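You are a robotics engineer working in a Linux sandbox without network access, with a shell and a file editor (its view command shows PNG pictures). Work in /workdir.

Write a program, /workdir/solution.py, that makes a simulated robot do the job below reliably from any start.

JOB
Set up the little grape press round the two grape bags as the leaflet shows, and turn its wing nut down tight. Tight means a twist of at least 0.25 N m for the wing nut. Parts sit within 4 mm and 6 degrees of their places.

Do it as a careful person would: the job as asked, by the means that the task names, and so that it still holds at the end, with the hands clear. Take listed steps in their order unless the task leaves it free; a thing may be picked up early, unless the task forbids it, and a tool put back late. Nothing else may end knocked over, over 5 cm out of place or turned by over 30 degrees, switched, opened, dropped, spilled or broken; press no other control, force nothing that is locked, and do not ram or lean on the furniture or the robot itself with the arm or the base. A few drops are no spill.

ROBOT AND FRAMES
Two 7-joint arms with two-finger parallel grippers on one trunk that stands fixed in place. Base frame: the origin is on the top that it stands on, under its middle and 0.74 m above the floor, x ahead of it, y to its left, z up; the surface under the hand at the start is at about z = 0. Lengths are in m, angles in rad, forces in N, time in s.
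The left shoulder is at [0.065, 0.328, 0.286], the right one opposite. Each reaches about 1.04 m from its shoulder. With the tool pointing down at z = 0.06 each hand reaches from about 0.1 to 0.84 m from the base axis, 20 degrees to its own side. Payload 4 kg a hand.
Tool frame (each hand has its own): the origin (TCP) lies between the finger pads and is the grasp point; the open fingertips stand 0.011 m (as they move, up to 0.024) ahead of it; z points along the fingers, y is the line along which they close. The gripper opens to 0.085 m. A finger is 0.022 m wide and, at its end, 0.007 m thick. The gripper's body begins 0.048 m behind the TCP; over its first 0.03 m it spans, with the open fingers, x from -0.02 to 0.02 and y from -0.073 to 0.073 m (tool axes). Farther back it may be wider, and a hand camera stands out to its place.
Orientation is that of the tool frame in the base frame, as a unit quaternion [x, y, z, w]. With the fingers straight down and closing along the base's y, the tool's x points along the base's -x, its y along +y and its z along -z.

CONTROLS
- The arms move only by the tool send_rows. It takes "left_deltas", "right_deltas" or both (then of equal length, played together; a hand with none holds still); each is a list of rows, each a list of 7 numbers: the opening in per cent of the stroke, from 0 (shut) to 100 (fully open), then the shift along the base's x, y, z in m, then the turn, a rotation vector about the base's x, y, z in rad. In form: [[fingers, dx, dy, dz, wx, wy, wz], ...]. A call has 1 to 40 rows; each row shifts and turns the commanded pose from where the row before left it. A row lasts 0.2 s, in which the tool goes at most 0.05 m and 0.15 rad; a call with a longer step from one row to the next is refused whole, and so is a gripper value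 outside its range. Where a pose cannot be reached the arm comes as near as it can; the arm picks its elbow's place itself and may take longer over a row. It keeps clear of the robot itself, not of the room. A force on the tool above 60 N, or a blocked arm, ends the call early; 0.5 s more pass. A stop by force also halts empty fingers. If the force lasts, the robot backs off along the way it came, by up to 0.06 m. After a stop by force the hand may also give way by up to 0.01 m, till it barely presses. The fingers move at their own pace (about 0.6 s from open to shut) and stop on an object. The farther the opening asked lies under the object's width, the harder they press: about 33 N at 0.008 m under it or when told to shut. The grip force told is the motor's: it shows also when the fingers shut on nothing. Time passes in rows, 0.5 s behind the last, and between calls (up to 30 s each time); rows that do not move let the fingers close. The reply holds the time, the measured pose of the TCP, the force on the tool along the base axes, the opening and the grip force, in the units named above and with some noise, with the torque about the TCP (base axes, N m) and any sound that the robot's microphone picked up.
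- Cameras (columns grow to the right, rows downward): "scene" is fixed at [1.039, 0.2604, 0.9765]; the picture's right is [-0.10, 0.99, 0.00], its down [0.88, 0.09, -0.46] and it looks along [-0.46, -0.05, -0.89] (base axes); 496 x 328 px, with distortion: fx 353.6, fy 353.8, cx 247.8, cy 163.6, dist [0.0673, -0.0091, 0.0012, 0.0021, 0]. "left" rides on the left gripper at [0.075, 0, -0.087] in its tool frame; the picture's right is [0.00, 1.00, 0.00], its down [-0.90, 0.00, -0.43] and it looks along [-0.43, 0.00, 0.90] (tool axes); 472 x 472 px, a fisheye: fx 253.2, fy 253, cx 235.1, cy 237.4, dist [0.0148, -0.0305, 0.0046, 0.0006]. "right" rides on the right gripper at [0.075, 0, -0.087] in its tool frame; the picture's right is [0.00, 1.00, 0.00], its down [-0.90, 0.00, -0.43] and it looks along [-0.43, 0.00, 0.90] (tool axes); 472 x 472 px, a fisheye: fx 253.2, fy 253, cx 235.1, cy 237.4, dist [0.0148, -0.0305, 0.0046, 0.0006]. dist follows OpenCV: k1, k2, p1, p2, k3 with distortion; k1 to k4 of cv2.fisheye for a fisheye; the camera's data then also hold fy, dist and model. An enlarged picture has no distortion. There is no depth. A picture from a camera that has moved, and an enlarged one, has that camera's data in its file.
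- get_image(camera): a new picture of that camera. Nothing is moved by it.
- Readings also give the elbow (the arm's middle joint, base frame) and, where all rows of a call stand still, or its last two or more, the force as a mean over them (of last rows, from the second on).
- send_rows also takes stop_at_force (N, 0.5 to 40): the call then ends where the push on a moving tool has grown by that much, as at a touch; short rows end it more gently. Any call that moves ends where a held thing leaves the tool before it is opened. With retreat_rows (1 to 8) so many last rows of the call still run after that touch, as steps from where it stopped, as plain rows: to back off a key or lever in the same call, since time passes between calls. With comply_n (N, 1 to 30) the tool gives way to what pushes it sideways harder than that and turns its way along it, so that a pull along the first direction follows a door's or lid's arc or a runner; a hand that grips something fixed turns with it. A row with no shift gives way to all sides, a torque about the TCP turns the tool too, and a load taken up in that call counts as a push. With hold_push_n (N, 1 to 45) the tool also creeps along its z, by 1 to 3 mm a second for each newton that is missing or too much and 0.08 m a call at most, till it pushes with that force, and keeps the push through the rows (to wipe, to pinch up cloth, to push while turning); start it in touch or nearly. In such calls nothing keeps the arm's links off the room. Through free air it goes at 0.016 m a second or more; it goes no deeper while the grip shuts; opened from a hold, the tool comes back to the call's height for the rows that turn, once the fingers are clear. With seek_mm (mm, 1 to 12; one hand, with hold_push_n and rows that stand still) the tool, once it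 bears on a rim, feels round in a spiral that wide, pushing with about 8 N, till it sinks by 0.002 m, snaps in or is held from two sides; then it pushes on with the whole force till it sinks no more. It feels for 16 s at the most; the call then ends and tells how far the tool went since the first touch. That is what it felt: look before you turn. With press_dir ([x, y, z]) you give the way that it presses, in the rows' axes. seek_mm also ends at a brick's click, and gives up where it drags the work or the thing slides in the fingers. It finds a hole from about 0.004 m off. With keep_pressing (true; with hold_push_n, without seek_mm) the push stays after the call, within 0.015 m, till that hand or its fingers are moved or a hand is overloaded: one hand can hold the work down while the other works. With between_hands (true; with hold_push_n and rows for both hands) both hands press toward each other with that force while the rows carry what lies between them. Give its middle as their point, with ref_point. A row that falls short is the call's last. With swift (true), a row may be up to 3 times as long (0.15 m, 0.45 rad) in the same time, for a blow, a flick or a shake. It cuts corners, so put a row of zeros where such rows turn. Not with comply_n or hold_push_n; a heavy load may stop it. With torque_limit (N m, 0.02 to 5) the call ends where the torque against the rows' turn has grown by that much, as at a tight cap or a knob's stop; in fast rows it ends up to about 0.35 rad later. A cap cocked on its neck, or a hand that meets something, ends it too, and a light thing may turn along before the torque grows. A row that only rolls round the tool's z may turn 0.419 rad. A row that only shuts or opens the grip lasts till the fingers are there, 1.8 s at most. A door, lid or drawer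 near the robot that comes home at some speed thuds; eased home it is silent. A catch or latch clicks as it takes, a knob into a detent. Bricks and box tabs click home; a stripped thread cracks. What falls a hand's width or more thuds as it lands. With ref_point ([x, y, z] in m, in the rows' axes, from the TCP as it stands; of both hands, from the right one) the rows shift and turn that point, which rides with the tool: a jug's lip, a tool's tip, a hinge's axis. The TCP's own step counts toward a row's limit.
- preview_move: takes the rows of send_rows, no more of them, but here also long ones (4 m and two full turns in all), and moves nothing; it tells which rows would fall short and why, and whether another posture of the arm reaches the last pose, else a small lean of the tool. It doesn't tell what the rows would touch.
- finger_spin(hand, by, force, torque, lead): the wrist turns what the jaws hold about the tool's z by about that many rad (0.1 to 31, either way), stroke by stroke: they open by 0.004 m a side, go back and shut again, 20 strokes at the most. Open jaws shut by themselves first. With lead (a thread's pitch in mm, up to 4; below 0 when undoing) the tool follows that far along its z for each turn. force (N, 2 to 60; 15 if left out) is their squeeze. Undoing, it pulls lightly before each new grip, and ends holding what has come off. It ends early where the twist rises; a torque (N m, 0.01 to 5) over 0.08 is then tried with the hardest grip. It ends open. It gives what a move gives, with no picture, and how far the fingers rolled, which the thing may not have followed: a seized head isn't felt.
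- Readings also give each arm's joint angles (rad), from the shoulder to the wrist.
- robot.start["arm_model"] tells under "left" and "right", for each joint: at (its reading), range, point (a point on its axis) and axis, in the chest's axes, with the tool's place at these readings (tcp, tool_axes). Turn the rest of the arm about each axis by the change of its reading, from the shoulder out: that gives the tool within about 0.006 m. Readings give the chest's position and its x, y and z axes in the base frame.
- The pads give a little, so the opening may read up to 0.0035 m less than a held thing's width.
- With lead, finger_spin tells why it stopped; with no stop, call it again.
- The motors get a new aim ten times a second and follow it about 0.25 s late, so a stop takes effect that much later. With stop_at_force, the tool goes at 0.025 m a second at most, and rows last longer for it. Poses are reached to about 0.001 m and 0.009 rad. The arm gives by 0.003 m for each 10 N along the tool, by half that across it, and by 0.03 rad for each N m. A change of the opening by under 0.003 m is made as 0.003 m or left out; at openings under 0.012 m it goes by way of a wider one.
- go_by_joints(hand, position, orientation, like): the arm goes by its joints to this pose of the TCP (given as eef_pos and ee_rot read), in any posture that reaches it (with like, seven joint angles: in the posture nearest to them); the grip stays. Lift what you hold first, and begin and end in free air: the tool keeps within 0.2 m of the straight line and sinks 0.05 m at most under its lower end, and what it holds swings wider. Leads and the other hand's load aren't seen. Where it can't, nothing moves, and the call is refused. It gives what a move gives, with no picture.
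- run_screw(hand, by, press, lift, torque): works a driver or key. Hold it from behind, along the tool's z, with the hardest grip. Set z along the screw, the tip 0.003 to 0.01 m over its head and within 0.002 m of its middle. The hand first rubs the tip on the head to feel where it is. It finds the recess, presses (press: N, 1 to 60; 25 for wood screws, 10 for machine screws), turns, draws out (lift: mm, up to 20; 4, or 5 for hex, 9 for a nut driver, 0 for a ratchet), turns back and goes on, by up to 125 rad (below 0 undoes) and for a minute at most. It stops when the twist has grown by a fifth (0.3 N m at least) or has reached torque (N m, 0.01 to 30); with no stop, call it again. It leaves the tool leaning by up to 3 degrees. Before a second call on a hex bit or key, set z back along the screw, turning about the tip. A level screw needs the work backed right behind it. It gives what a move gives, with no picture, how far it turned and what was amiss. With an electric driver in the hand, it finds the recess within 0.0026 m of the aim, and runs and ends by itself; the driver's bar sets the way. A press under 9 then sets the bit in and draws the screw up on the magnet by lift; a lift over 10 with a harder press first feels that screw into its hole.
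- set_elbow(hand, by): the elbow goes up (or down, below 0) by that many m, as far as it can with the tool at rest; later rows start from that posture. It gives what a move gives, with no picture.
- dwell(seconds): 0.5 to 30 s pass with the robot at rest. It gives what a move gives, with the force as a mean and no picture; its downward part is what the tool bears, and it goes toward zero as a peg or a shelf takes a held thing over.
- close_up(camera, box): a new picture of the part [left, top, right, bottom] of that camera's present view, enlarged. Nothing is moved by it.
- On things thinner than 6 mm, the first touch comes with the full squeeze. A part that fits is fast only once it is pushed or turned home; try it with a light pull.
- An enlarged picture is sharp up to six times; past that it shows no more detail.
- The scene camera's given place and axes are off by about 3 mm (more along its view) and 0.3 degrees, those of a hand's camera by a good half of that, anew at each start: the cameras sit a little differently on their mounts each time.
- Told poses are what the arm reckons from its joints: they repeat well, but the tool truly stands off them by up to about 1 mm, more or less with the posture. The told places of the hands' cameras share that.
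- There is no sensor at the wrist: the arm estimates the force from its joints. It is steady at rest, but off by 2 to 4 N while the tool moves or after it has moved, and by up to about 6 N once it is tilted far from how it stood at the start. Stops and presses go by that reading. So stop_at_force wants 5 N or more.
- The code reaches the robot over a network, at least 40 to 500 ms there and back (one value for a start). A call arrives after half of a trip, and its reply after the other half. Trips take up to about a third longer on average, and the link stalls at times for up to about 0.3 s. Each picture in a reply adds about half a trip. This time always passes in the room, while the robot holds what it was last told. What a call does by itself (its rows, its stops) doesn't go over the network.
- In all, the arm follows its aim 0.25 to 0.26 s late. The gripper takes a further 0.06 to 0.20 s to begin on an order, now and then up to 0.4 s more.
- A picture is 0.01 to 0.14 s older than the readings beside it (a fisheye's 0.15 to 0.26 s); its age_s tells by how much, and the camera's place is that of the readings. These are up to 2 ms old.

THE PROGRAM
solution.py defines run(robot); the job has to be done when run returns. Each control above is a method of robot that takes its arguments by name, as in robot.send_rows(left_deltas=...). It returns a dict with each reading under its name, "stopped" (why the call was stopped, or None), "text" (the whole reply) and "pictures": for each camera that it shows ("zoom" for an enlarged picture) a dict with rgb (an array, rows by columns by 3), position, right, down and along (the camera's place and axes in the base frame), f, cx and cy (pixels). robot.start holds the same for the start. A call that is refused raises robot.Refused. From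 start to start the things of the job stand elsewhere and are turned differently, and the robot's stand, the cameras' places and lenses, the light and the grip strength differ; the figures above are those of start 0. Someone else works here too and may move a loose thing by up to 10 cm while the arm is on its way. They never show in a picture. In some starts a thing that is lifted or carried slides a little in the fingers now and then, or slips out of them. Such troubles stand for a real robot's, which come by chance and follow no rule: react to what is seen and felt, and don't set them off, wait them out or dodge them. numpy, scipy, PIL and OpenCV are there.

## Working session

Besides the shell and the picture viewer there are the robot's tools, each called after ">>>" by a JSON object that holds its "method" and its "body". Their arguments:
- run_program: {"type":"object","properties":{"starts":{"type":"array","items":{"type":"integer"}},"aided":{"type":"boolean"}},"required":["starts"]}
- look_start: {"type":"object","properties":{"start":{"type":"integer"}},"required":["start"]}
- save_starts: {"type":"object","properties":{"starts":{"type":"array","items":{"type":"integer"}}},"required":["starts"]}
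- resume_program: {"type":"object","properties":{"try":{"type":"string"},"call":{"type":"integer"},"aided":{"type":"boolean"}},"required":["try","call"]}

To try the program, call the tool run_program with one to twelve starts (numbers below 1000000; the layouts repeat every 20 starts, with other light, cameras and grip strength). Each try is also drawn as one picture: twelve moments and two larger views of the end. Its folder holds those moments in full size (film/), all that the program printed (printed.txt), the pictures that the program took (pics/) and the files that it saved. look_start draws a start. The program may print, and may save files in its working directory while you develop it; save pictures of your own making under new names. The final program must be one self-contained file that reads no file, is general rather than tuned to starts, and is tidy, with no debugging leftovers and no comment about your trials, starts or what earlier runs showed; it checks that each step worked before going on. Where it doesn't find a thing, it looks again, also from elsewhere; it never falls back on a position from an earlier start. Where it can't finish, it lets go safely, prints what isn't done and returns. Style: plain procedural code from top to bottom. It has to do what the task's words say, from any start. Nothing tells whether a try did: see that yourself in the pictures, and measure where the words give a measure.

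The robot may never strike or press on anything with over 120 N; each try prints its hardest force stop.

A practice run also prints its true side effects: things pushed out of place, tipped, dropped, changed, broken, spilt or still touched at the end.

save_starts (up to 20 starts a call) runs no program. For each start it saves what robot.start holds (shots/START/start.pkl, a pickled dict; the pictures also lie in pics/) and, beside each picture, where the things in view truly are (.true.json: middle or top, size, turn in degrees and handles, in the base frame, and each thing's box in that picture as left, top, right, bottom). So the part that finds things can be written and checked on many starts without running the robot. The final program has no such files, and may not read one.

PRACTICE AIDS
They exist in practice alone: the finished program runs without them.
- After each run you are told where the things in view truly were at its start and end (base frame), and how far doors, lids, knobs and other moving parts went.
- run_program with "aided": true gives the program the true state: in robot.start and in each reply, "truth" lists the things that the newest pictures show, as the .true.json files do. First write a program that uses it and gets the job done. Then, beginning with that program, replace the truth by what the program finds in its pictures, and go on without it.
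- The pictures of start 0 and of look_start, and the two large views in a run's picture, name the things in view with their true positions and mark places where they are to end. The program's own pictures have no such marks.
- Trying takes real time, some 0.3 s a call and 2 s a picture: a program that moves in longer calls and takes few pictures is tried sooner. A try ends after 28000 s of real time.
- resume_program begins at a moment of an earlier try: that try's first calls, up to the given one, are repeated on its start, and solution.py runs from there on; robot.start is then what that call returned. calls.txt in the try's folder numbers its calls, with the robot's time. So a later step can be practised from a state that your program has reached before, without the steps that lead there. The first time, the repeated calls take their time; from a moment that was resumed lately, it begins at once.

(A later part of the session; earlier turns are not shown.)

View /workdir/v/a.png

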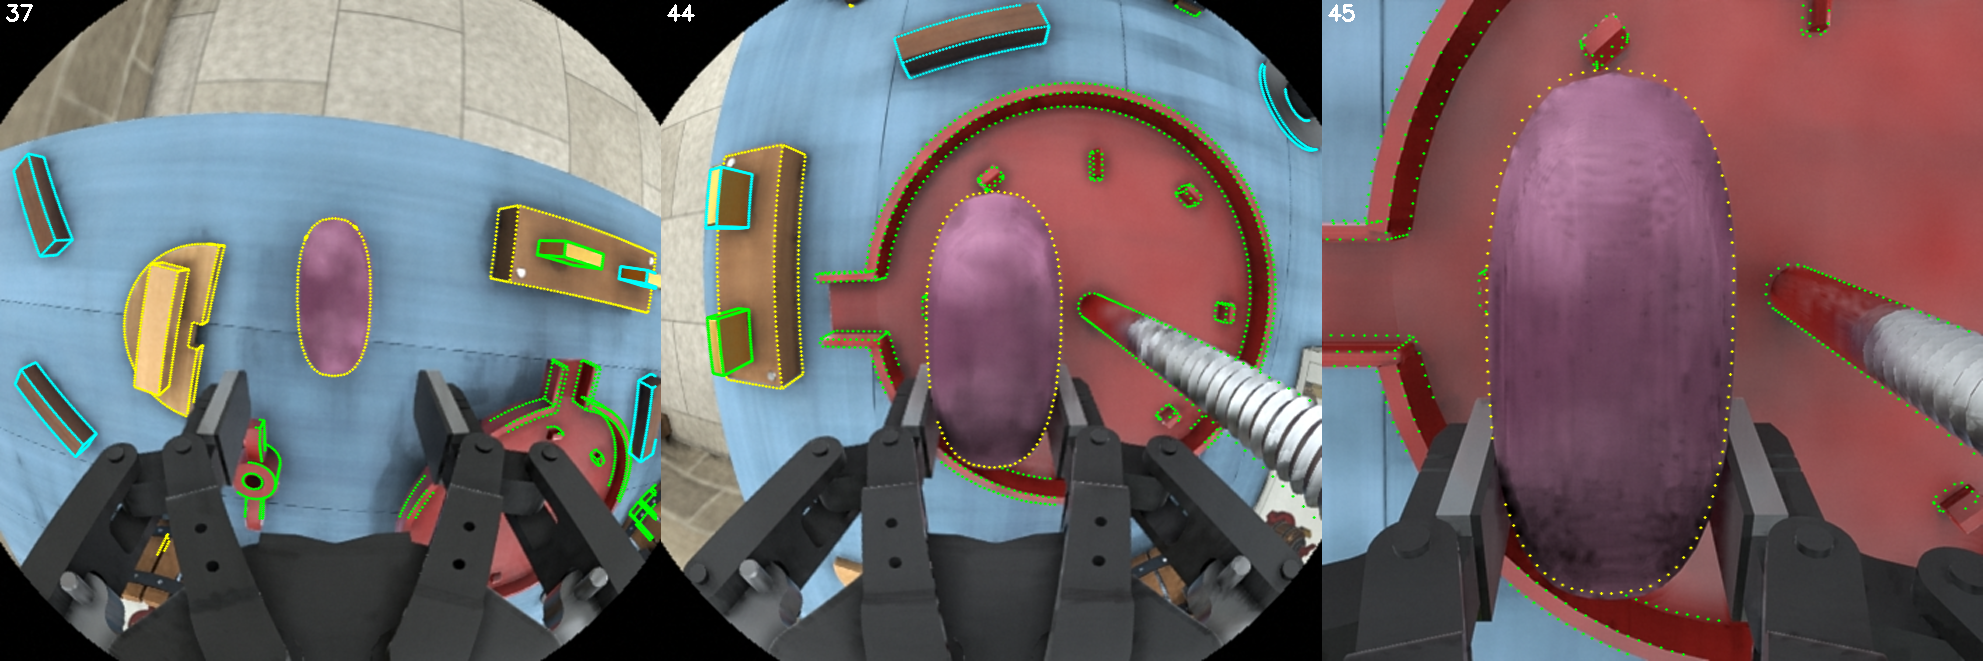

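```bash
cd /workdir; ls; wc -l src/*; cat src/a_geom.py src/b_shapes.py
```

```text
build.py
dev.py
model_fit.pkl
mont.py
pics
runs
shots
showview.py
solution.py
src
start0
t_col.py
t_find.py
t_grip.py
t_grip2.py
t_lay.py
t_leaf.py
t_model.py
t_plan.py
t_pole.py
t_reach.py
v
  154 src/a_geom.py
  152 src/b_shapes.py
  164 src/c_fit.py
  152 src/d_find.py
  144 src/e_reach.py
   93 src/f_plan.py
  111 src/g_move.py
  208 src/h_look.py
  123 src/i_work.py
   59 src/x_basic.py
   51 src/x_dev.py
   24 src/x_explore.py
   42 src/x_param.py
   33 src/x_probe.py
   12 src/x_run.py
   17 src/x_survey.py
 1539 total
import functools
import itertools

import cv2
import numpy as np
from scipy.spatial.transform import Rotation, Slerp

UP = np.array([0.0, 0.0, 1.0])
HANDS = ("left", "right")
CONTRAST = np.array([[0.33, 1.0, 0.0], [0.33, -1.0, -1.0], [0.33, 0.0, 1.0]], np.float32)


# ---------------------------------------------------------------- poses

def unit(v):
    v = np.asarray(v, float)
    return v / (np.linalg.norm(v, axis=-1, keepdims=True) + 1e-12)


def turn(vec):
    """Rotation matrix of a rotation vector."""
    return cv2.Rodrigues(np.asarray(vec, float))[0]


def rotvec(R):
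    return Rotation.from_matrix(R).as_rotvec()


def pose(p=(0, 0, 0), R=np.eye(3)):
    T = np.eye(4)
    T[:3, :3], T[:3, 3] = R, p
    return T


def flat(x, y, z=0.0, yaw=0.0):
    return pose((x, y, z), turn((0, 0, yaw)))


def inv(T):
    return pose(-T[:3, :3].T @ T[:3, 3], T[:3, :3].T)


def apply(T, points):
    return np.asarray(points, float) @ T[:3, :3].T + T[:3, 3]


def shifted(T, by):
    return pose(T[:3, 3] + by, T[:3, :3])


def twisted(T, twist, about):
    """T shifted by twist[:3] and turned by twist[3:] about a point."""
    R = turn(twist[3:])
    return pose(about + twist[:3] + R @ (T[:3, 3] - about), R @ T[:3, :3])


def yaw_of(T):
    return np.arctan2(T[1, 0], T[0, 0])


def wrap(angle, period=2 * np.pi):
    return (angle + period / 2) % period - period / 2


def gap(A, B):
    """Distance and angle between two poses."""
    return np.linalg.norm(A[:3, 3] - B[:3, 3]), np.linalg.norm(rotvec(A[:3, :3].T @ B[:3, :3]))


# ---------------------------------------------------------------- solids

def loft(rings, colour, solid=True, edges=True):
    """A piece stretched over rings of equally many corners: its faces, edges and corners."""
    V = np.array(rings, float)
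    caps = [unit(np.cross(r - r.mean(0), np.roll(r, -1, 0) - r.mean(0)).sum(0)) for r in (V[0], V[-1])]
    if caps[1] @ (V[-1].mean(0) - V[0].mean(0)) < 0:
        return loft(V[:, ::-1], colour, solid, edges)
    W = np.roll(V, -1, 1)
    side = unit(np.cross(W[1:] - V[:-1], V[1:] - W[:-1]))
    faces = np.concatenate([np.broadcast_to(-caps[0], V[:1].shape), side, np.broadcast_to(caps[1], V[:1].shape)])
    lines = np.concatenate([np.stack([V, W, faces[:-1], faces[1:]], 2).reshape(-1, 4, 3),
                            np.stack([V[:-1], V[1:], side, np.roll(side, 1, 1)], 2).reshape(-1, 4, 3)])
    corners = V.reshape(-1, 3)
    normals = np.concatenate([[-caps[0], caps[1]], side.reshape(-1, 3)])
    return {"corners": corners, "normals": normals, "offsets": (corners @ normals.T).max(0), "colour": colour,
            "solid": solid, "rings": V, "lines": lines if edges else lines[:0], "middle": corners.mean(0),
            "radius": np.linalg.norm(corners - corners.mean(0), axis=1).max()}


def prism(outline, z0, z1, colour, place=np.eye(4), **options):
    rings = [apply(place, np.c_[outline, np.broadcast_to(z, len(outline))]) for z in (z0, z1)]
    return loft(rings, colour, **options)


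def rectangle(x0, x1, y0, y1):
    return np.array([[x0, y0], [x1, y0], [x1, y1], [x0, y1]])


def arc(radius, a0, a1, count):
    a = np.linspace(a0, a1, count)
    return radius * np.c_[np.cos(a), np.sin(a)]


def circle(radius, count=24, at=(0, 0)):
    return arc(radius, 0, 2 * np.pi, count + 1)[:-1] + at


def bore(outline, z):
    """The rim of a hole in a face that looks up."""
    piece = prism(outline, z - 1e-4, z, None, solid=False)
    top = piece["lines"][len(outline):2 * len(outline)].copy()
    top[:, 2] = unit(UP + 0.02 * top[:, 2])
    return dict(piece, lines=top, hole=True)


def model(pieces, spacing=0.003):
    """Pieces joined to a model, with points sampled along their edges."""
    lines = np.concatenate([p["lines"] for p in pieces])
    owner = np.concatenate([np.full(len(p["lines"]), i) for i, p in enumerate(pieces)])
    bend = np.array([-1 if p.get("smooth") else 2 if p.get("hole") else 0.6 for p in pieces])
    crease = (lines[:, 2] * lines[:, 3]).sum(1) < bend[owner]
    counts = np.maximum(1, np.round(np.linalg.norm(lines[:, 1] - lines[:, 0], axis=1) / spacing)).astype(int)
    line = np.repeat(np.arange(len(lines)), counts)
    part = np.concatenate([(np.arange(n) + 0.5) / n for n in counts] + [np.zeros(0)])
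    corners = np.concatenate([p["corners"] for p in pieces])
    middle = (corners.min(0) + corners.max(0)) / 2
    return {"pieces": pieces, "line": line, "part": part, "owner": owner[line], "crease": crease[line],
            "points": lines[line, 0] + part[:, None] * (lines[line, 1] - lines[line, 0]),
            "runs": unit(lines[line, 1] - lines[line, 0]), "faces": lines[line, 2:],
            "corners": corners, "middle": middle, "radius": np.linalg.norm(corners - middle, axis=1).max()}


def hidden(points, eye, blockers):
    """Which points lie behind a solid of the blockers (model, pose, growth), seen from the eye."""
    out = np.zeros(len(points), bool)
    for shape, T, growth in blockers:
        back = inv(T)
        e = apply(back, eye)
        rays = apply(back, points) - e
        length = np.linalg.norm(rays, axis=1)
        rays /= length[:, None]
        for piece in shape["pieces"]:
            if not piece["solid"]:
                continue
            to = piece["middle"] - e
            near = np.flatnonzero(~out & (to @ to - (rays @ to) ** 2 < (piece["radius"] + abs(growth)) ** 2))
            if len(near):
                slope = rays[near] @ piece["normals"].T
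                cross = (piece["offsets"] + growth - piece["normals"] @ e) / np.where(slope == 0, 1e-12, slope)
                enter = np.where(slope < 0, cross, 0).max(1)
                leave = np.where(slope >= 0, cross, 9).min(1)
                out[near] = enter < np.minimum(leave, length[near] - 0.0005)
    return out


# ---------------------------------------------------------------- the parts and the gripper

FLOOR, SPINDLE_TOP = 0.037, 0.209
EYE = np.array([0.0855, 0.011, 0.086])
PIN_LENGTH = 0.027
LEAFLET_FACE = pose((0, -0.0965, 0), turn((np.pi / 3, 0, 0)))


def pan_pieces():
    south = -np.pi / 2
    outer = np.r_[[[0.0178, -0.135]], arc(0.11, south + 0.162, south + 2 * np.pi - 0.162, 48), [[-0.0178, -0.135]]]
    inner = np.r_[[[-0.014, -0.135]], arc(0.1047, south + 2 * np.pi - 0.134, south + 0.134, 48), [[0.014, -0.135]]]
    pieces = [prism(np.r_[outer, inner], np.repeat([0.042, FLOOR], 50), 0.0554, "red", solid=False),
              prism(circle(0.107), 0.03, FLOOR, "red", edges=False),
              prism(rectangle(-0.016, 0.016, -0.134, -0.1), 0.03, FLOOR, "red", edges=False),
              loft([np.c_[circle(r, 16), np.full(16, z)] for r, z in
                    ((0.007, FLOOR), (0.007, SPINDLE_TOP - 0.004), (0.005, SPINDLE_TOP))], "pale")]
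    for side in (1, -1):
        pieces += [prism(rectangle(0.077, 0.083, -0.0048, 0.0048), FLOOR, 0.048, "red", flat(0, 0, 0, -side * south + a))
                   for a in np.radians([-50, 0, 50])]
        pieces.append(prism(rectangle(side * 0.064, side * 0.078, -0.0022, 0.0022), FLOOR, 0.0437, "red"))
    return pieces


def half_pieces():
    pieces = [prism(rectangle(0.065, 0.0732, -0.009, 0.009), 0, 0.1, "wood", flat(0, 0, 0, a))
              for a in np.linspace(0.1873, np.pi - 0.1873, 10)]
    hoop = np.r_[arc(0.0754, 0.045, np.pi - 0.045, 25), arc(0.072, np.pi - 0.045, 0.045, 25)]
    pieces += [prism(hoop, z, z + 0.014, "dark", solid=False) for z in (0.012, 0.0723)]
    for side in (1, -1):
        at = (side * EYE[0], EYE[1])
        pieces += [prism(circle(0.007, 16, at), 0.064, EYE[2], "dark"), bore(circle(0.0036, 16, at), EYE[2])]
    return pieces


def bag_pieces():
    oval = np.sign(circle(1)) * np.abs(circle(1)) ** 0.773
    bag = loft([np.c_[oval * (a, b), np.full(24, z)] for a, b, z in
                ((0.037, 0.0166, 0), (0.0437, 0.0199, 0.007), (0.046, 0.0208, 0.025), (0.0437, 0.0199, 0.044),
                 (0.037, 0.017, 0.05))], "purple")
    return [dict(bag, smooth=True)]


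def staple_pieces():
    pins = [loft([np.c_[circle(r, 10, (0, y)), np.full(10, z)] for r, z in
                  ((0.0015, 0), (0.003, 0.004), (0.003, PIN_LENGTH))], "pale") for y in (EYE[1], -EYE[1])]
    return [prism(rectangle(-0.0047, 0.0047, -0.0165, 0.0165), PIN_LENGTH, 0.057, "yellow"), *pins]


def board_pieces():
    outline = np.r_[arc(0.063, 0.031, np.pi - 0.031, 25), rectangle(-0.009, 0.009, 0.002, 0.009)[[0, 3, 2, 1]]]
    return [prism(outline, 0, 0.012, "wood"), prism(rectangle(-0.043, 0.043, 0.019, 0.039), 0.012, 0.03, "wood")]


def nut_pieces():
    wing = np.array([[0.015, 0.0075], [0.0457, 0.0154], [0.0478, 0.0308], [0.0364, 0.0326], [0.015, 0.0225]])
    wings = [loft([np.c_[side * wing[:, 0], np.full(5, y), wing[:, 1]] for y in (-0.0058, 0.0058)], "red")
             for side in (1, -1)]
    return [prism(circle(0.017, 32), 0, 0.028, "red"), bore(circle(0.0073), 0.028), *wings]


def leaflet_pieces():
    rungs = np.linspace(0, 0.305, 7)
    pieces = [prism(rectangle(-0.21, 0.21, a, b), -0.002, 0, "pale", LEAFLET_FACE) for a, b in zip(rungs, rungs[1:])]
    drawings = [(x, y, 0.025) for x in (-0.154, -0.052, 0.05, 0.152) for y in (0.125, 0.217)]
    for x, y, r in drawings + [(-0.156, 0.022, 0.018), (-0.026, 0.047, 0.028), (0.127, 0.052, 0.03)]:
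        pieces.append(prism(circle(r, 10, (x, y)), 0, 0.001, "print", LEAFLET_FACE, solid=False, edges=False))
    return pieces


SHAPES = {
    "pan": model(pan_pieces()),
    "bag": model(bag_pieces(), 0.002),
    "half": model(half_pieces()),
    "staple": model(staple_pieces(), 0.001),
    "board": model(board_pieces(), 0.002),
    "block": model([prism(rectangle(-0.045, 0.045, -0.011, 0.011), 0, 0.022, "wood")], 0.002),
    "plate": model([prism(circle(0.044, 48), 0, 0.006, "dark"), prism(circle(0.018, 32), 0.006, 0.026, "dark"),
                    bore(circle(0.0076), 0.026)], 0.002),
    "nut": model(nut_pieces(), 0.002),
    "holder": model([prism(rectangle(-0.075, 0.075, -0.025, 0.025), 0, 0.029, "wood")]),
    "leaflet": model(leaflet_pieces(), 0.01),
    "robot": model([prism(circle(0.047), 0, 0.045, None), prism(rectangle(-0.11, 0.03, -0.035, 0.035), 0, 0.125, None),
                    prism(circle(0.04, 12, (-0.04, 0)), 0, 1.0, None),
                    *[prism(circle(0.052, 12, (0.06, y)), 0, 0.34, None) for y in (0.33, -0.33)]], 1.0),
}


def linkage(width):
    """The angle of the finger links, and how far the finger tips stand ahead of the TCP, at an opening."""
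    angle = np.arcsin((width / 2 - 0.0057) / 0.0575)
    return angle, 0.0575 * np.cos(angle) - 0.0331


def link_piece(a, b, radius, half_a, half_b):
    """A gripper link between two joints (y, z), half_a and half_b wide along the tool's x."""
    run = unit(np.subtract(b, a)) * radius
    out = np.array([run[1], -run[0]])
    outline = np.array([a - run + out / 2, a + out, b + out, b + run + out / 2,
                        b + run - out / 2, b - out, a - out, a - run - out / 2])
    halves = np.array([half_a, half_a, half_b, half_b, half_b, half_b, half_a, half_a])
    return loft([np.c_[s * halves, outline] for s in (-1, 1)], "dark")


@functools.lru_cache(maxsize=None)
def gripper_at(millimetres):
    y = millimetres / 2000
    angle, tip = linkage(2 * y)
    knuckle = np.array([y + 0.0075, tip - 0.0445])
    heel = knuckle + (0.018, -0.0065)
    crank = np.array([0.0306, -0.0836])
    crank_end = crank + 0.0318 * np.array([np.cos(0.57 - angle), np.sin(0.57 - angle)])
    back = rectangle(y + 0.007, y + 0.013, tip - 0.04, tip - 0.0065)
    bridge = np.array([[y + 0.007, tip - 0.038], [y + 0.013, tip - 0.038], heel + 0.004, heel + (0.004, -0.005),
                       knuckle - 0.005])
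    pieces = [loft([np.c_[rectangle(-a, a, -b, b), np.full(4, z)] for a, b, z in
                    ((0.012, 0.021, -0.049), (0.026, 0.043, -0.083), (0.034, 0.038, -0.105))], "dark"),
              prism(circle(0.039, 12), -0.17, -0.105, "dark"), prism(circle(0.046, 12), -0.3, -0.17, "dark"),
              prism(rectangle(-0.054, -0.03, -0.018, 0.018), -0.124, -0.085, "dark"),
              prism(rectangle(0.04, 0.1, -0.016, 0.016), -0.13, -0.085, "dark", solid=False),
              prism(rectangle(0.03, 0.08, -0.046, 0.046), -0.17, -0.14, "dark")]
    for side in (np.array([1, 1]), np.array([-1, 1])):
        pad = rectangle(y, y + 0.007, tip - 0.0375, tip)
        pieces += [loft([np.c_[np.full(len(shape), x), shape * side] for x in (-half, half)], "dark")
                   for shape, half in ((pad, 0.011), (back, 0.0075), (bridge, 0.0075))]
        pieces += [link_piece(side * (0.0132, -0.0776), side * knuckle, 0.006, 0.0195, 0.0135),
                   link_piece(side * crank_end, side * heel, 0.006, 0.0135, 0.0135),
                   link_piece(side * crank, side * crank_end, 0.009, 0.006, 0.006)]
    return model(pieces, 1.0)


def gripper(width):
    return gripper_at(int(round(1000 * np.clip(width, 0, 0.085))))


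def skin(shape):
    """Points all over a model's surface, closer together on its small pieces."""
    if "skin" not in shape:
        points = [shape["corners"]]
        for piece in shape["pieces"]:
            step = np.clip(piece["radius"] / 10, 0.002, 0.009)
            for a, b in piece["lines"][:, :2]:
                points.append(np.linspace(a, b, int(np.linalg.norm(b - a) / step) + 2))
            if piece["solid"]:
                low, high = piece["corners"].min(0), piece["corners"].max(0)
                grid = np.stack(np.meshgrid(*map(np.arange, low, high, [1.5 * step] * 3)), -1).reshape(-1, 3)
                depth = (piece["offsets"] - grid @ piece["normals"].T).min(1)
                points.append(grid[(depth >= 0) & (depth < 1.5 * step)])
        shape["skin"] = np.concatenate(points)
    return shape["skin"]
```

```bash
cd /workdir; cat src/c_fit.py src/d_find.py
```

```text
# ---------------------------------------------------------------- fitting models to pictures

def project(view, points):
    """Pixels of points given in the base frame."""
    x, y, z = apply(inv(view["pose"]), np.atleast_2d(points)).T
    k = view.get("dist")
    if view.get("model") == "fisheye":
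        r = np.hypot(x, y) + 1e-12
        a = np.arctan2(r, z)
        scale = a * (1 + a * a * (k[0] + a * a * (k[1] + a * a * (k[2] + a * a * k[3])))) / r
        u, v = x * scale, y * scale
    else:
        u, v = x / np.maximum(z, 1e-3), y / np.maximum(z, 1e-3)
        if k is not None:
            r2 = np.minimum(u * u + v * v, 2.0)
            scale = 1 + r2 * (k[0] + r2 * (k[1] + r2 * k[4]))
            u, v = (u * scale + 2 * k[2] * u * v + k[3] * (r2 + 2 * u * u),
                    v * scale + 2 * k[3] * u * v + k[2] * (r2 + 2 * v * v))
    return np.stack([view["cx"] + view["f"] * u, view["cy"] + view.get("fy", view["f"]) * v], 1)


def in_picture(view, pixels, border=3):
    rows, cols = view["rgb"].shape[:2]
    inside = ((pixels >= border) & (pixels <= np.array([cols, rows]) - 1 - border)).all(1)
    if view.get("model") == "fisheye":
        inside &= np.hypot(pixels[:, 0] - view["cx"], pixels[:, 1] - view["cy"]) < 1.08 * view["f"]
    return inside


def sample(image, pixels):
    flat_pixels = np.asarray(pixels, np.float32).reshape(-1, 2)
    padded = np.resize(flat_pixels, (len(flat_pixels) // 1000 + 1, 1000, 2))
    values = cv2.remap(image, padded, None, cv2.INTER_LINEAR, borderMode=cv2.BORDER_REPLICATE)
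    return values.reshape(-1, *image.shape[2:])[:len(flat_pixels)].reshape(*pixels.shape[:-1], *image.shape[2:])


def seen_edges(view, shape, T, blockers=()):
    """Indices of the model's edge points that a view shows."""
    eye = view["pose"][:3, 3]
    facing = np.einsum("nfk,nk->nf", shape["faces"], apply(inv(T), eye) - shape["points"]) > 0
    index = np.flatnonzero((facing[:, 0] != facing[:, 1]) | (shape["crease"] & facing[:, 0]))
    index = index[in_picture(view, project(view, apply(T, shape["points"][index])))]
    blockers = [(shape, T, -0.0002), *blockers, *view.get("blockers", ())]
    return index[~hidden(apply(T, shape["points"][index]), eye, blockers)]


def edge_profiles(view, shape, T, reach, blockers=()):
    """Contrast across each visible edge, out to reach metres on either side, and how a shift moves the edge."""
    index = seen_edges(view, shape, T, blockers)
    points = apply(T, shape["points"][index])
    pixels = project(view, points)
    moves = np.stack([project(view, points + 1e-5 * axis) - pixels for axis in np.eye(3)], 2) / 1e-5
    along = np.einsum("nij,nj->ni", moves, shape["runs"][index] @ T[:3, :3].T)
    scale = np.linalg.norm(moves, axis=(1, 2)) / np.sqrt(2)
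    keep = np.linalg.norm(along, axis=1) > 0.25 * scale
    if keep.sum() < 5:
        return None
    index, points, pixels, moves, along = index[keep], points[keep], pixels[keep], moves[keep], unit(along[keep])
    across = np.stack([along[:, 1], -along[:, 0]], 1)
    scale = float(np.median(scale))
    step = max(0.6, reach * scale / 28)
    count = int(max(6, reach * scale / step)) + 2
    offsets = step * np.arange(-count, count + 1)
    image = cv2.GaussianBlur(view["rgb"].astype(np.float32), (0, 0), max(0.7, 0.7 * step))
    line = pixels[:, None] + offsets[None, :, None] * across[:, None]
    spread = max(1.0, 0.001 * scale)
    colour = sum(sample(image, line + s * spread * along[:, None]) for s in (-1, 0, 1)) / 3
    change = (colour[:, 2:] - colour[:, :-2]) @ CONTRAST / (colour[:, 1:-1].mean(2, keepdims=True) + 25)
    strength = np.linalg.norm(change, axis=2) * max(1.0, 1.1 / step)
    return {"index": index, "points": points, "pixels": pixels, "across": across, "strength": strength, "step": step,
            "scale": scale, "slope": np.einsum("ni,nij->nj", across, moves)}


def edge_peaks(profile):
    """Offsets in pixels of the contrast peaks across each edge, and how much each counts (0 to 1)."""
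    s = profile["strength"]
    before, here, after = s[:, :-2], s[:, 1:-1], s[:, 2:]
    fine = np.clip(0.5 * (before - after) / np.minimum(before - 2 * here + after, -1e-9), -0.5, 0.5)
    offsets = (np.arange(here.shape[1]) - here.shape[1] // 2 + fine) * profile["step"]
    weight = here ** 2 / (here ** 2 + 0.07 ** 2) * (0.6 + 0.4 * here / (here + 0.3))
    return offsets, np.where((here >= before) & (here > after), weight, 0)


def pull(profile, moved, width):
    """For edges moved by so many pixels: what is left to the nearest good peak, and its weight."""
    if "peaks" not in profile:
        profile["peaks"] = edge_peaks(profile)
    offsets, weight = profile["peaks"]
    rest = offsets - moved[:, None]
    near = weight * np.exp(-0.5 * (rest / width) ** 2)
    rows, best = np.arange(len(rest)), near.argmax(1)
    return rest[rows, best], near[rows, best]


def twist_slope(profile, about):
    return np.c_[profile["slope"], np.cross(profile["points"] - about, profile["slope"])]


def freedom(shifts, turns, axes=np.eye(3)):
    """Twists by which a pose is unsure: shifts along and turns (degrees) about the given axes."""
    spans = np.zeros((6, 6))
    spans[:3, :3], spans[3:, 3:] = axes * shifts, axes * np.radians(turns)
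    return spans[:, np.abs(spans).sum(0) > 0]


def coarse_search(profiles, spans, about, size):
    """The twist, out of a grid over the three widest freedoms, that lays the most edges on contrast."""
    moves = np.linalg.norm(spans[:3], axis=0) + size * np.linalg.norm(spans[3:], axis=0)
    wide = np.argsort(-moves)[:3]
    cell = max(0.0006, (np.prod(2 * moves[wide]) / 6000) ** (1 / len(wide)))
    grid = np.array(list(itertools.product(*[np.linspace(-1, 1, 2 * int(m / cell) + 1) * (m >= cell)
                                             for m in moves[wide]])))
    twists = grid @ spans[:, wide].T
    total, count = np.zeros(len(grid)), 0
    for profile in profiles:
        some = slice(None, None, len(profile["index"]) // 300 + 1)
        offsets, weight = (a[some] for a in edge_peaks(profile))
        width = max(0.6 * cell * profile["scale"] / profile["step"], 1.0)
        places = np.arange(weight.shape[1])
        near = (weight[:, None, :] * np.exp(-0.5 * ((places[:, None] - places) / width) ** 2)).max(2)
        near[:, [0, -1]] = 0
        moved = twist_slope(profile, about)[some] @ twists.T / profile["step"] + len(places) // 2
        total += np.take_along_axis(near, np.clip(np.rint(moved), 0, len(places) - 1).astype(int), 1).sum(0)
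        count += len(near)
    return twists[np.argmax(total / count - 0.02 * (grid ** 2).sum(1))]


def fit(views, shape, T, spans, blockers=(), about=None, search=True):
    """Moves a model within its freedoms till its edges lie on those in the views.

    Returns the pose, the share of its visible edge points that found an edge, and their number."""
    start, anchor = T, shape["middle"] if about is None else apply(inv(T), about)
    size = 0.7 * shape["radius"]
    for span in ((spans, 0.4 * spans) if search else ()):
        about = apply(T, anchor)
        reach = np.linalg.norm(span[:3], axis=0).max() * 1.4 + size * np.linalg.norm(span[3:], axis=0).max()
        profiles = [p for p in (edge_profiles(v, shape, T, reach + 0.001, blockers) for v in views) if p]
        if profiles:
            T = twisted(T, coarse_search(profiles, span, about, size), about)
    share, count = 0.0, 0
    for width in (0.0009, 0.0005, 0.00035):
        about = apply(T, anchor)
        profiles = [p for p in (edge_profiles(v, shape, T, 4 * width, blockers) for v in views) if p]
        if not profiles:
            return start, 0.0, 0
        so_far = np.r_[about - apply(start, anchor), rotvec(T[:3, :3] @ start[:3, :3].T)]
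        so_far = np.linalg.lstsq(spans, so_far, rcond=None)[0]
        x = np.zeros(spans.shape[1])
        for _ in range(5):
            normal, right, found = 4 * np.eye(len(x)), -4 * (so_far + x), []
            for profile in profiles:
                slope = twist_slope(profile, about) @ spans
                pixels = max(width * profile["scale"], 0.8)
                rest, weight = pull(profile, slope @ x, pixels)
                found.append(weight)
                weight = weight / max(0.0007 * profile["scale"], 1.5) ** 2
                normal += slope.T @ (weight[:, None] * slope)
                right += slope.T @ (weight * rest)
            x += np.linalg.solve(normal, right)
        T = twisted(T, spans @ x, about)
        share, count = np.mean(np.concatenate(found) > 0.15), sum(map(len, found))
    return T, share, count



# ---------------------------------------------------------------- finding things by colour and outline

# log(red / green), log(blue / green) and log(green), each against the table's, and how much they spread
COLOURS = {"table": ((0, 0, -0.15), (0.06, 0.05, 0.45)), "red": ((0.95, -0.14, -0.6), (0.16, 0.08, 0.6)),
           "purple": ((0.6, 0.08, -0.5), (0.13, 0.06, 0.6)), "wood": ((0.48, -0.39, -0.3), (0.09, 0.09, 0.55)),
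           "yellow": ((0.48, -0.9, 0), (0.12, 0.18, 0.55)), "dark": ((0.19, -0.11, -0.8), (0.07, 0.06, 0.35)),
           "pale": ((0.24, -0.19, 0.25), (0.06, 0.07, 0.3))}
CODES = {name: code for code, name in enumerate(COLOURS)}
LOOKS = {"pan": ("red",), "bag": ("purple",), "half": ("wood", "dark"), "staple": ("yellow",), "board": ("wood",),
         "block": ("wood",), "plate": ("dark",), "nut": ("red",), "holder": ("wood", "yellow")}
YAWS = {"pan": range(0, 360, 6), "half": range(0, 360, 10), "board": range(0, 360, 10), "plate": (0,)}
TABLE_LOW, TABLE_CELL, TABLE_SIZE = np.array([-0.35, -0.9]), 0.005, (290, 400)


def colours_at(view, points):
    """The code of the colour that a view shows at each point; -1 outside of the picture."""
    if "shades" not in view:
        rgb = cv2.GaussianBlur(view["rgb"].astype(np.float32), (0, 0), 0.6) + 4
        blue = rgb[(rgb[..., 2] > 1.25 * rgb[..., 0]) & (rgb[..., 1] > 40)]
        red, green, blue = np.moveaxis(np.log(rgb / (np.median(blue, 0) if len(blue) else 100)), 2, 0)
        view["shades"] = np.dstack([red - green, blue - green, green])
    pixels = project(view, points.reshape(-1, 3))
    shades = sample(view["shades"], pixels)
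    codes = np.argmin([(((shades - mean) / spread) ** 2).sum(1) for mean, spread in np.float32(list(COLOURS.values()))], 0)
    return np.where(in_picture(view, pixels), codes, -1).reshape(points.shape[:-1])


def ground_grid(low, cell, size):
    return np.dstack([low + cell * np.moveaxis(np.mgrid[:size[0], :size[1]], 0, 2), np.zeros(size)])


def from_above(view, grid, blockers=()):
    """The colours of a view laid out over the table top; -1 where a known thing hides it."""
    codes, coarse = colours_at(view, grid), grid[1::3, 1::3]
    covered = hidden(coarse.reshape(-1, 3), view["pose"][:3, 3], [*blockers, *view["blockers"]])
    covered = cv2.resize(covered.reshape(coarse.shape[:2]).astype(np.float32), codes.shape[::-1])
    return np.where(covered > 0.2, -1, codes)


def shadow(shape, T, eye, cell):
    """A model's outline as it covers the table from the eye: a mask, and the place of its first cell."""
    def cast(points):
        points = apply(T, points)
        return eye[:2] + (points[:, :2] - eye[:2]) * eye[2] / np.maximum(eye[2] - points[:, 2:], 0.3 * eye[2])

    pieces = [piece for piece in shape["pieces"] if piece["colour"] not in (None, "pale")]
    corners = cast(np.concatenate([piece["corners"] for piece in pieces]))
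    low = corners.min(0) - 6 * cell
    mask = np.zeros((np.ptp(corners, axis=0) / cell).astype(int) + 13, np.uint8)
    for piece in pieces:
        for ring in [piece["corners"]] if piece["solid"] else piece["rings"]:
            cells = np.rint(16 * (cast(ring) - low)[:, ::-1] / cell).astype(np.int32)
            cv2.fillPoly(mask, [cv2.convexHull(cells) if piece["solid"] else cells], 1, shift=4)
    return mask, low


def match_blob(kind, rests, eye, codes, blob, low, cell):
    """Poses in which a part would explain a patch of its colour: score, pose and the cells that it claims."""
    shape, own = SHAPES[kind], np.isin(codes, [CODES[name] for name in LOOKS[kind]])
    cases = [own, codes == CODES["table"], codes == -1, codes == CODES["pale"]]
    inside = np.select(cases, [1, -1, 0, -0.5], -0.2).astype(np.float32)
    around = np.select(cases, [-1, 1, 0, 0], 0.8 if kind == "staple" else 0.4).astype(np.float32)
    spot, found = low + cell * blob.mean(0), []
    for rest, yaw in itertools.product(rests, YAWS.get(kind, range(0, 180, 10))):
        T = flat(0, 0, 0, np.radians(yaw)) @ rest
        middle = apply(T, shape["middle"] * (1, 1, 0.5 if kind == "pan" else 1))
        shrink = 1 - middle[2] / eye[2]
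        T = shifted(T, np.r_[eye[:2] + (spot - eye[:2]) * shrink - middle[:2], 0])
        mask, corner = shadow(shape, T, eye, cell)
        if not 0.12 < len(blob) / mask.sum() < 25:
            continue
        core = cv2.erode(mask, np.ones((2, 2), np.uint8)) if mask.sum() > 60 else mask
        band = cv2.dilate(mask, np.ones((7, 7), np.uint8)) - mask
        slack = np.maximum(np.ptp(blob, axis=0) - mask.shape, 0) // 2 + np.array(mask.shape) // 4 + 3
        a = np.maximum(np.rint((corner - low) / cell).astype(int) - slack, 0)
        window = tuple(slice(i, i + n) for i, n in zip(a, mask.shape + 2 * slack))
        if (np.array(inside[window].shape) < mask.shape).any():
            continue
        scores = sum(cv2.matchTemplate(signs[window], np.float32(weights / weights.sum() / 2), cv2.TM_CCORR)
                     for signs, weights in ((inside, core), (around, band)))
        at = a + np.unravel_index(scores.argmax(), scores.shape)
        cells = tuple((np.argwhere(mask) + at).T)
        found.append((scores.max(), kind, shifted(T, np.r_[(low + cell * at - corner) * shrink, 0]),
                      tuple(index[own[cells]] for index in cells)))
    return found


def find_things(view, wanted, centre, size, cell, blockers=()):
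    """What a view shows, out to size from the centre, of the wanted kinds (each with the ways that it may rest)."""
    low, count = np.asarray(centre)[:2] - size, int(2 * size / cell)
    codes, guesses = from_above(view, ground_grid(low, cell, (count, count)), blockers), []
    near_table = cv2.dilate((codes == CODES["table"]).astype(np.uint8), np.ones((int(0.06 / cell),) * 2, np.uint8))
    for kind, rests in wanted.items():
        patches = cv2.morphologyEx((codes == CODES[LOOKS[kind][0]]).astype(np.uint8), cv2.MORPH_OPEN, np.ones((2, 2)))
        patches = cv2.morphologyEx(patches, cv2.MORPH_CLOSE, np.ones((5, 5) if kind == "half" else (2, 2)))
        _, labels, stats, _ = cv2.connectedComponentsWithStats(patches)
        for label in np.flatnonzero(stats[1:, cv2.CC_STAT_AREA] * cell ** 2 > 0.02 * SHAPES[kind]["radius"] ** 2 + 1e-4):
            blob = np.argwhere(labels == label + 1)
            if near_table[tuple(blob.T)].mean() > (0.3 if kind == "pan" else 0.6):
                guesses += match_blob(kind, rests, view["pose"][:3, 3], codes, blob, low, cell)
    claimed, found = np.zeros((2, *codes.shape), bool), []
    for score, kind, T, cells in sorted(guesses, key=lambda guess: -guess[0]):
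        taken = claimed[int(kind == "staple")]
        if score > 0.4 and len(cells[0]) and taken[cells].mean() < 0.25:
            taken[cells] = True
            found.append({"kind": kind, "pose": T, "score": float(score)})
    return found


def table_seen(view):
    """The cells of the table map in which a view shows bare table."""
    return from_above(view, ground_grid(TABLE_LOW, TABLE_CELL, TABLE_SIZE)) == CODES["table"]


def on_table(table, points):
    cells = np.clip(np.rint((points[..., :2] - TABLE_LOW) / TABLE_CELL).astype(int), 0, np.array(TABLE_SIZE) - 1)
    return table[cells[..., 0], cells[..., 1]]


def find_leaflet(views, table):
    """The leaflet: a pale sheet with rows of drawings that rises from a straight line on the table."""
    def placed(guesses, points):
        c, s = np.cos(guesses[:, 2:]), np.sin(guesses[:, 2:])
        return np.dstack([guesses[:, :1] + c * points[:, 0] - s * points[:, 1],
                          guesses[:, 1:2] + s * points[:, 0] + c * points[:, 1], 0 * c + points[:, 2]])

    def on_foot(guesses):
        front, back = (placed(guesses, np.c_[np.linspace(-0.19, 0.19, 7), np.full(7, y), np.zeros(7)])
                       for y in (-0.115, -0.08))
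        return on_table(table, front).mean(1) - on_table(table, back).mean(1)

    def rated(guesses):
        total = on_foot(guesses)
        for view in views:
            paper, ink = (colours_at(view, placed(guesses, points)) for points in (blanks, drawings))
            total += 0.5 * ((paper == CODES["pale"]).mean(1) - (paper == CODES["table"]).mean(1)
                            + np.isin(ink, (CODES["red"], CODES["wood"])).mean(1)
                            - np.isin(ink, (CODES["pale"], CODES["table"])).mean(1))
        return total

    drawings = np.array([piece["middle"] for piece in SHAPES["leaflet"]["pieces"] if piece["colour"] == "print"])
    blanks = apply(LEAFLET_FACE, [(x, y, 0) for x in (-0.2, -0.103, 0, 0.1, 0.2) for y in (0.015, 0.11, 0.2, 0.295)])
    guesses = np.mgrid[-0.15:0.9:0.015, -0.7:0.9:0.015, 0:2 * np.pi:np.pi / 30].reshape(3, -1).T
    guesses = guesses[np.argsort(-on_foot(guesses))[:8000]]
    for step in (0.007, 0.003):
        best = guesses[np.argsort(-rated(guesses))[:12]]
        guesses = (best[:, None] + np.mgrid[-2:3, -2:3, -2:3].reshape(3, -1).T * (step, step, 4 * step)).reshape(-1, 3)
    scores = rated(guesses)
    x, y, yaw = guesses[scores.argmax()]
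    return {"kind": "leaflet", "pose": flat(x, y, 0, yaw), "score": scores.max()}
```

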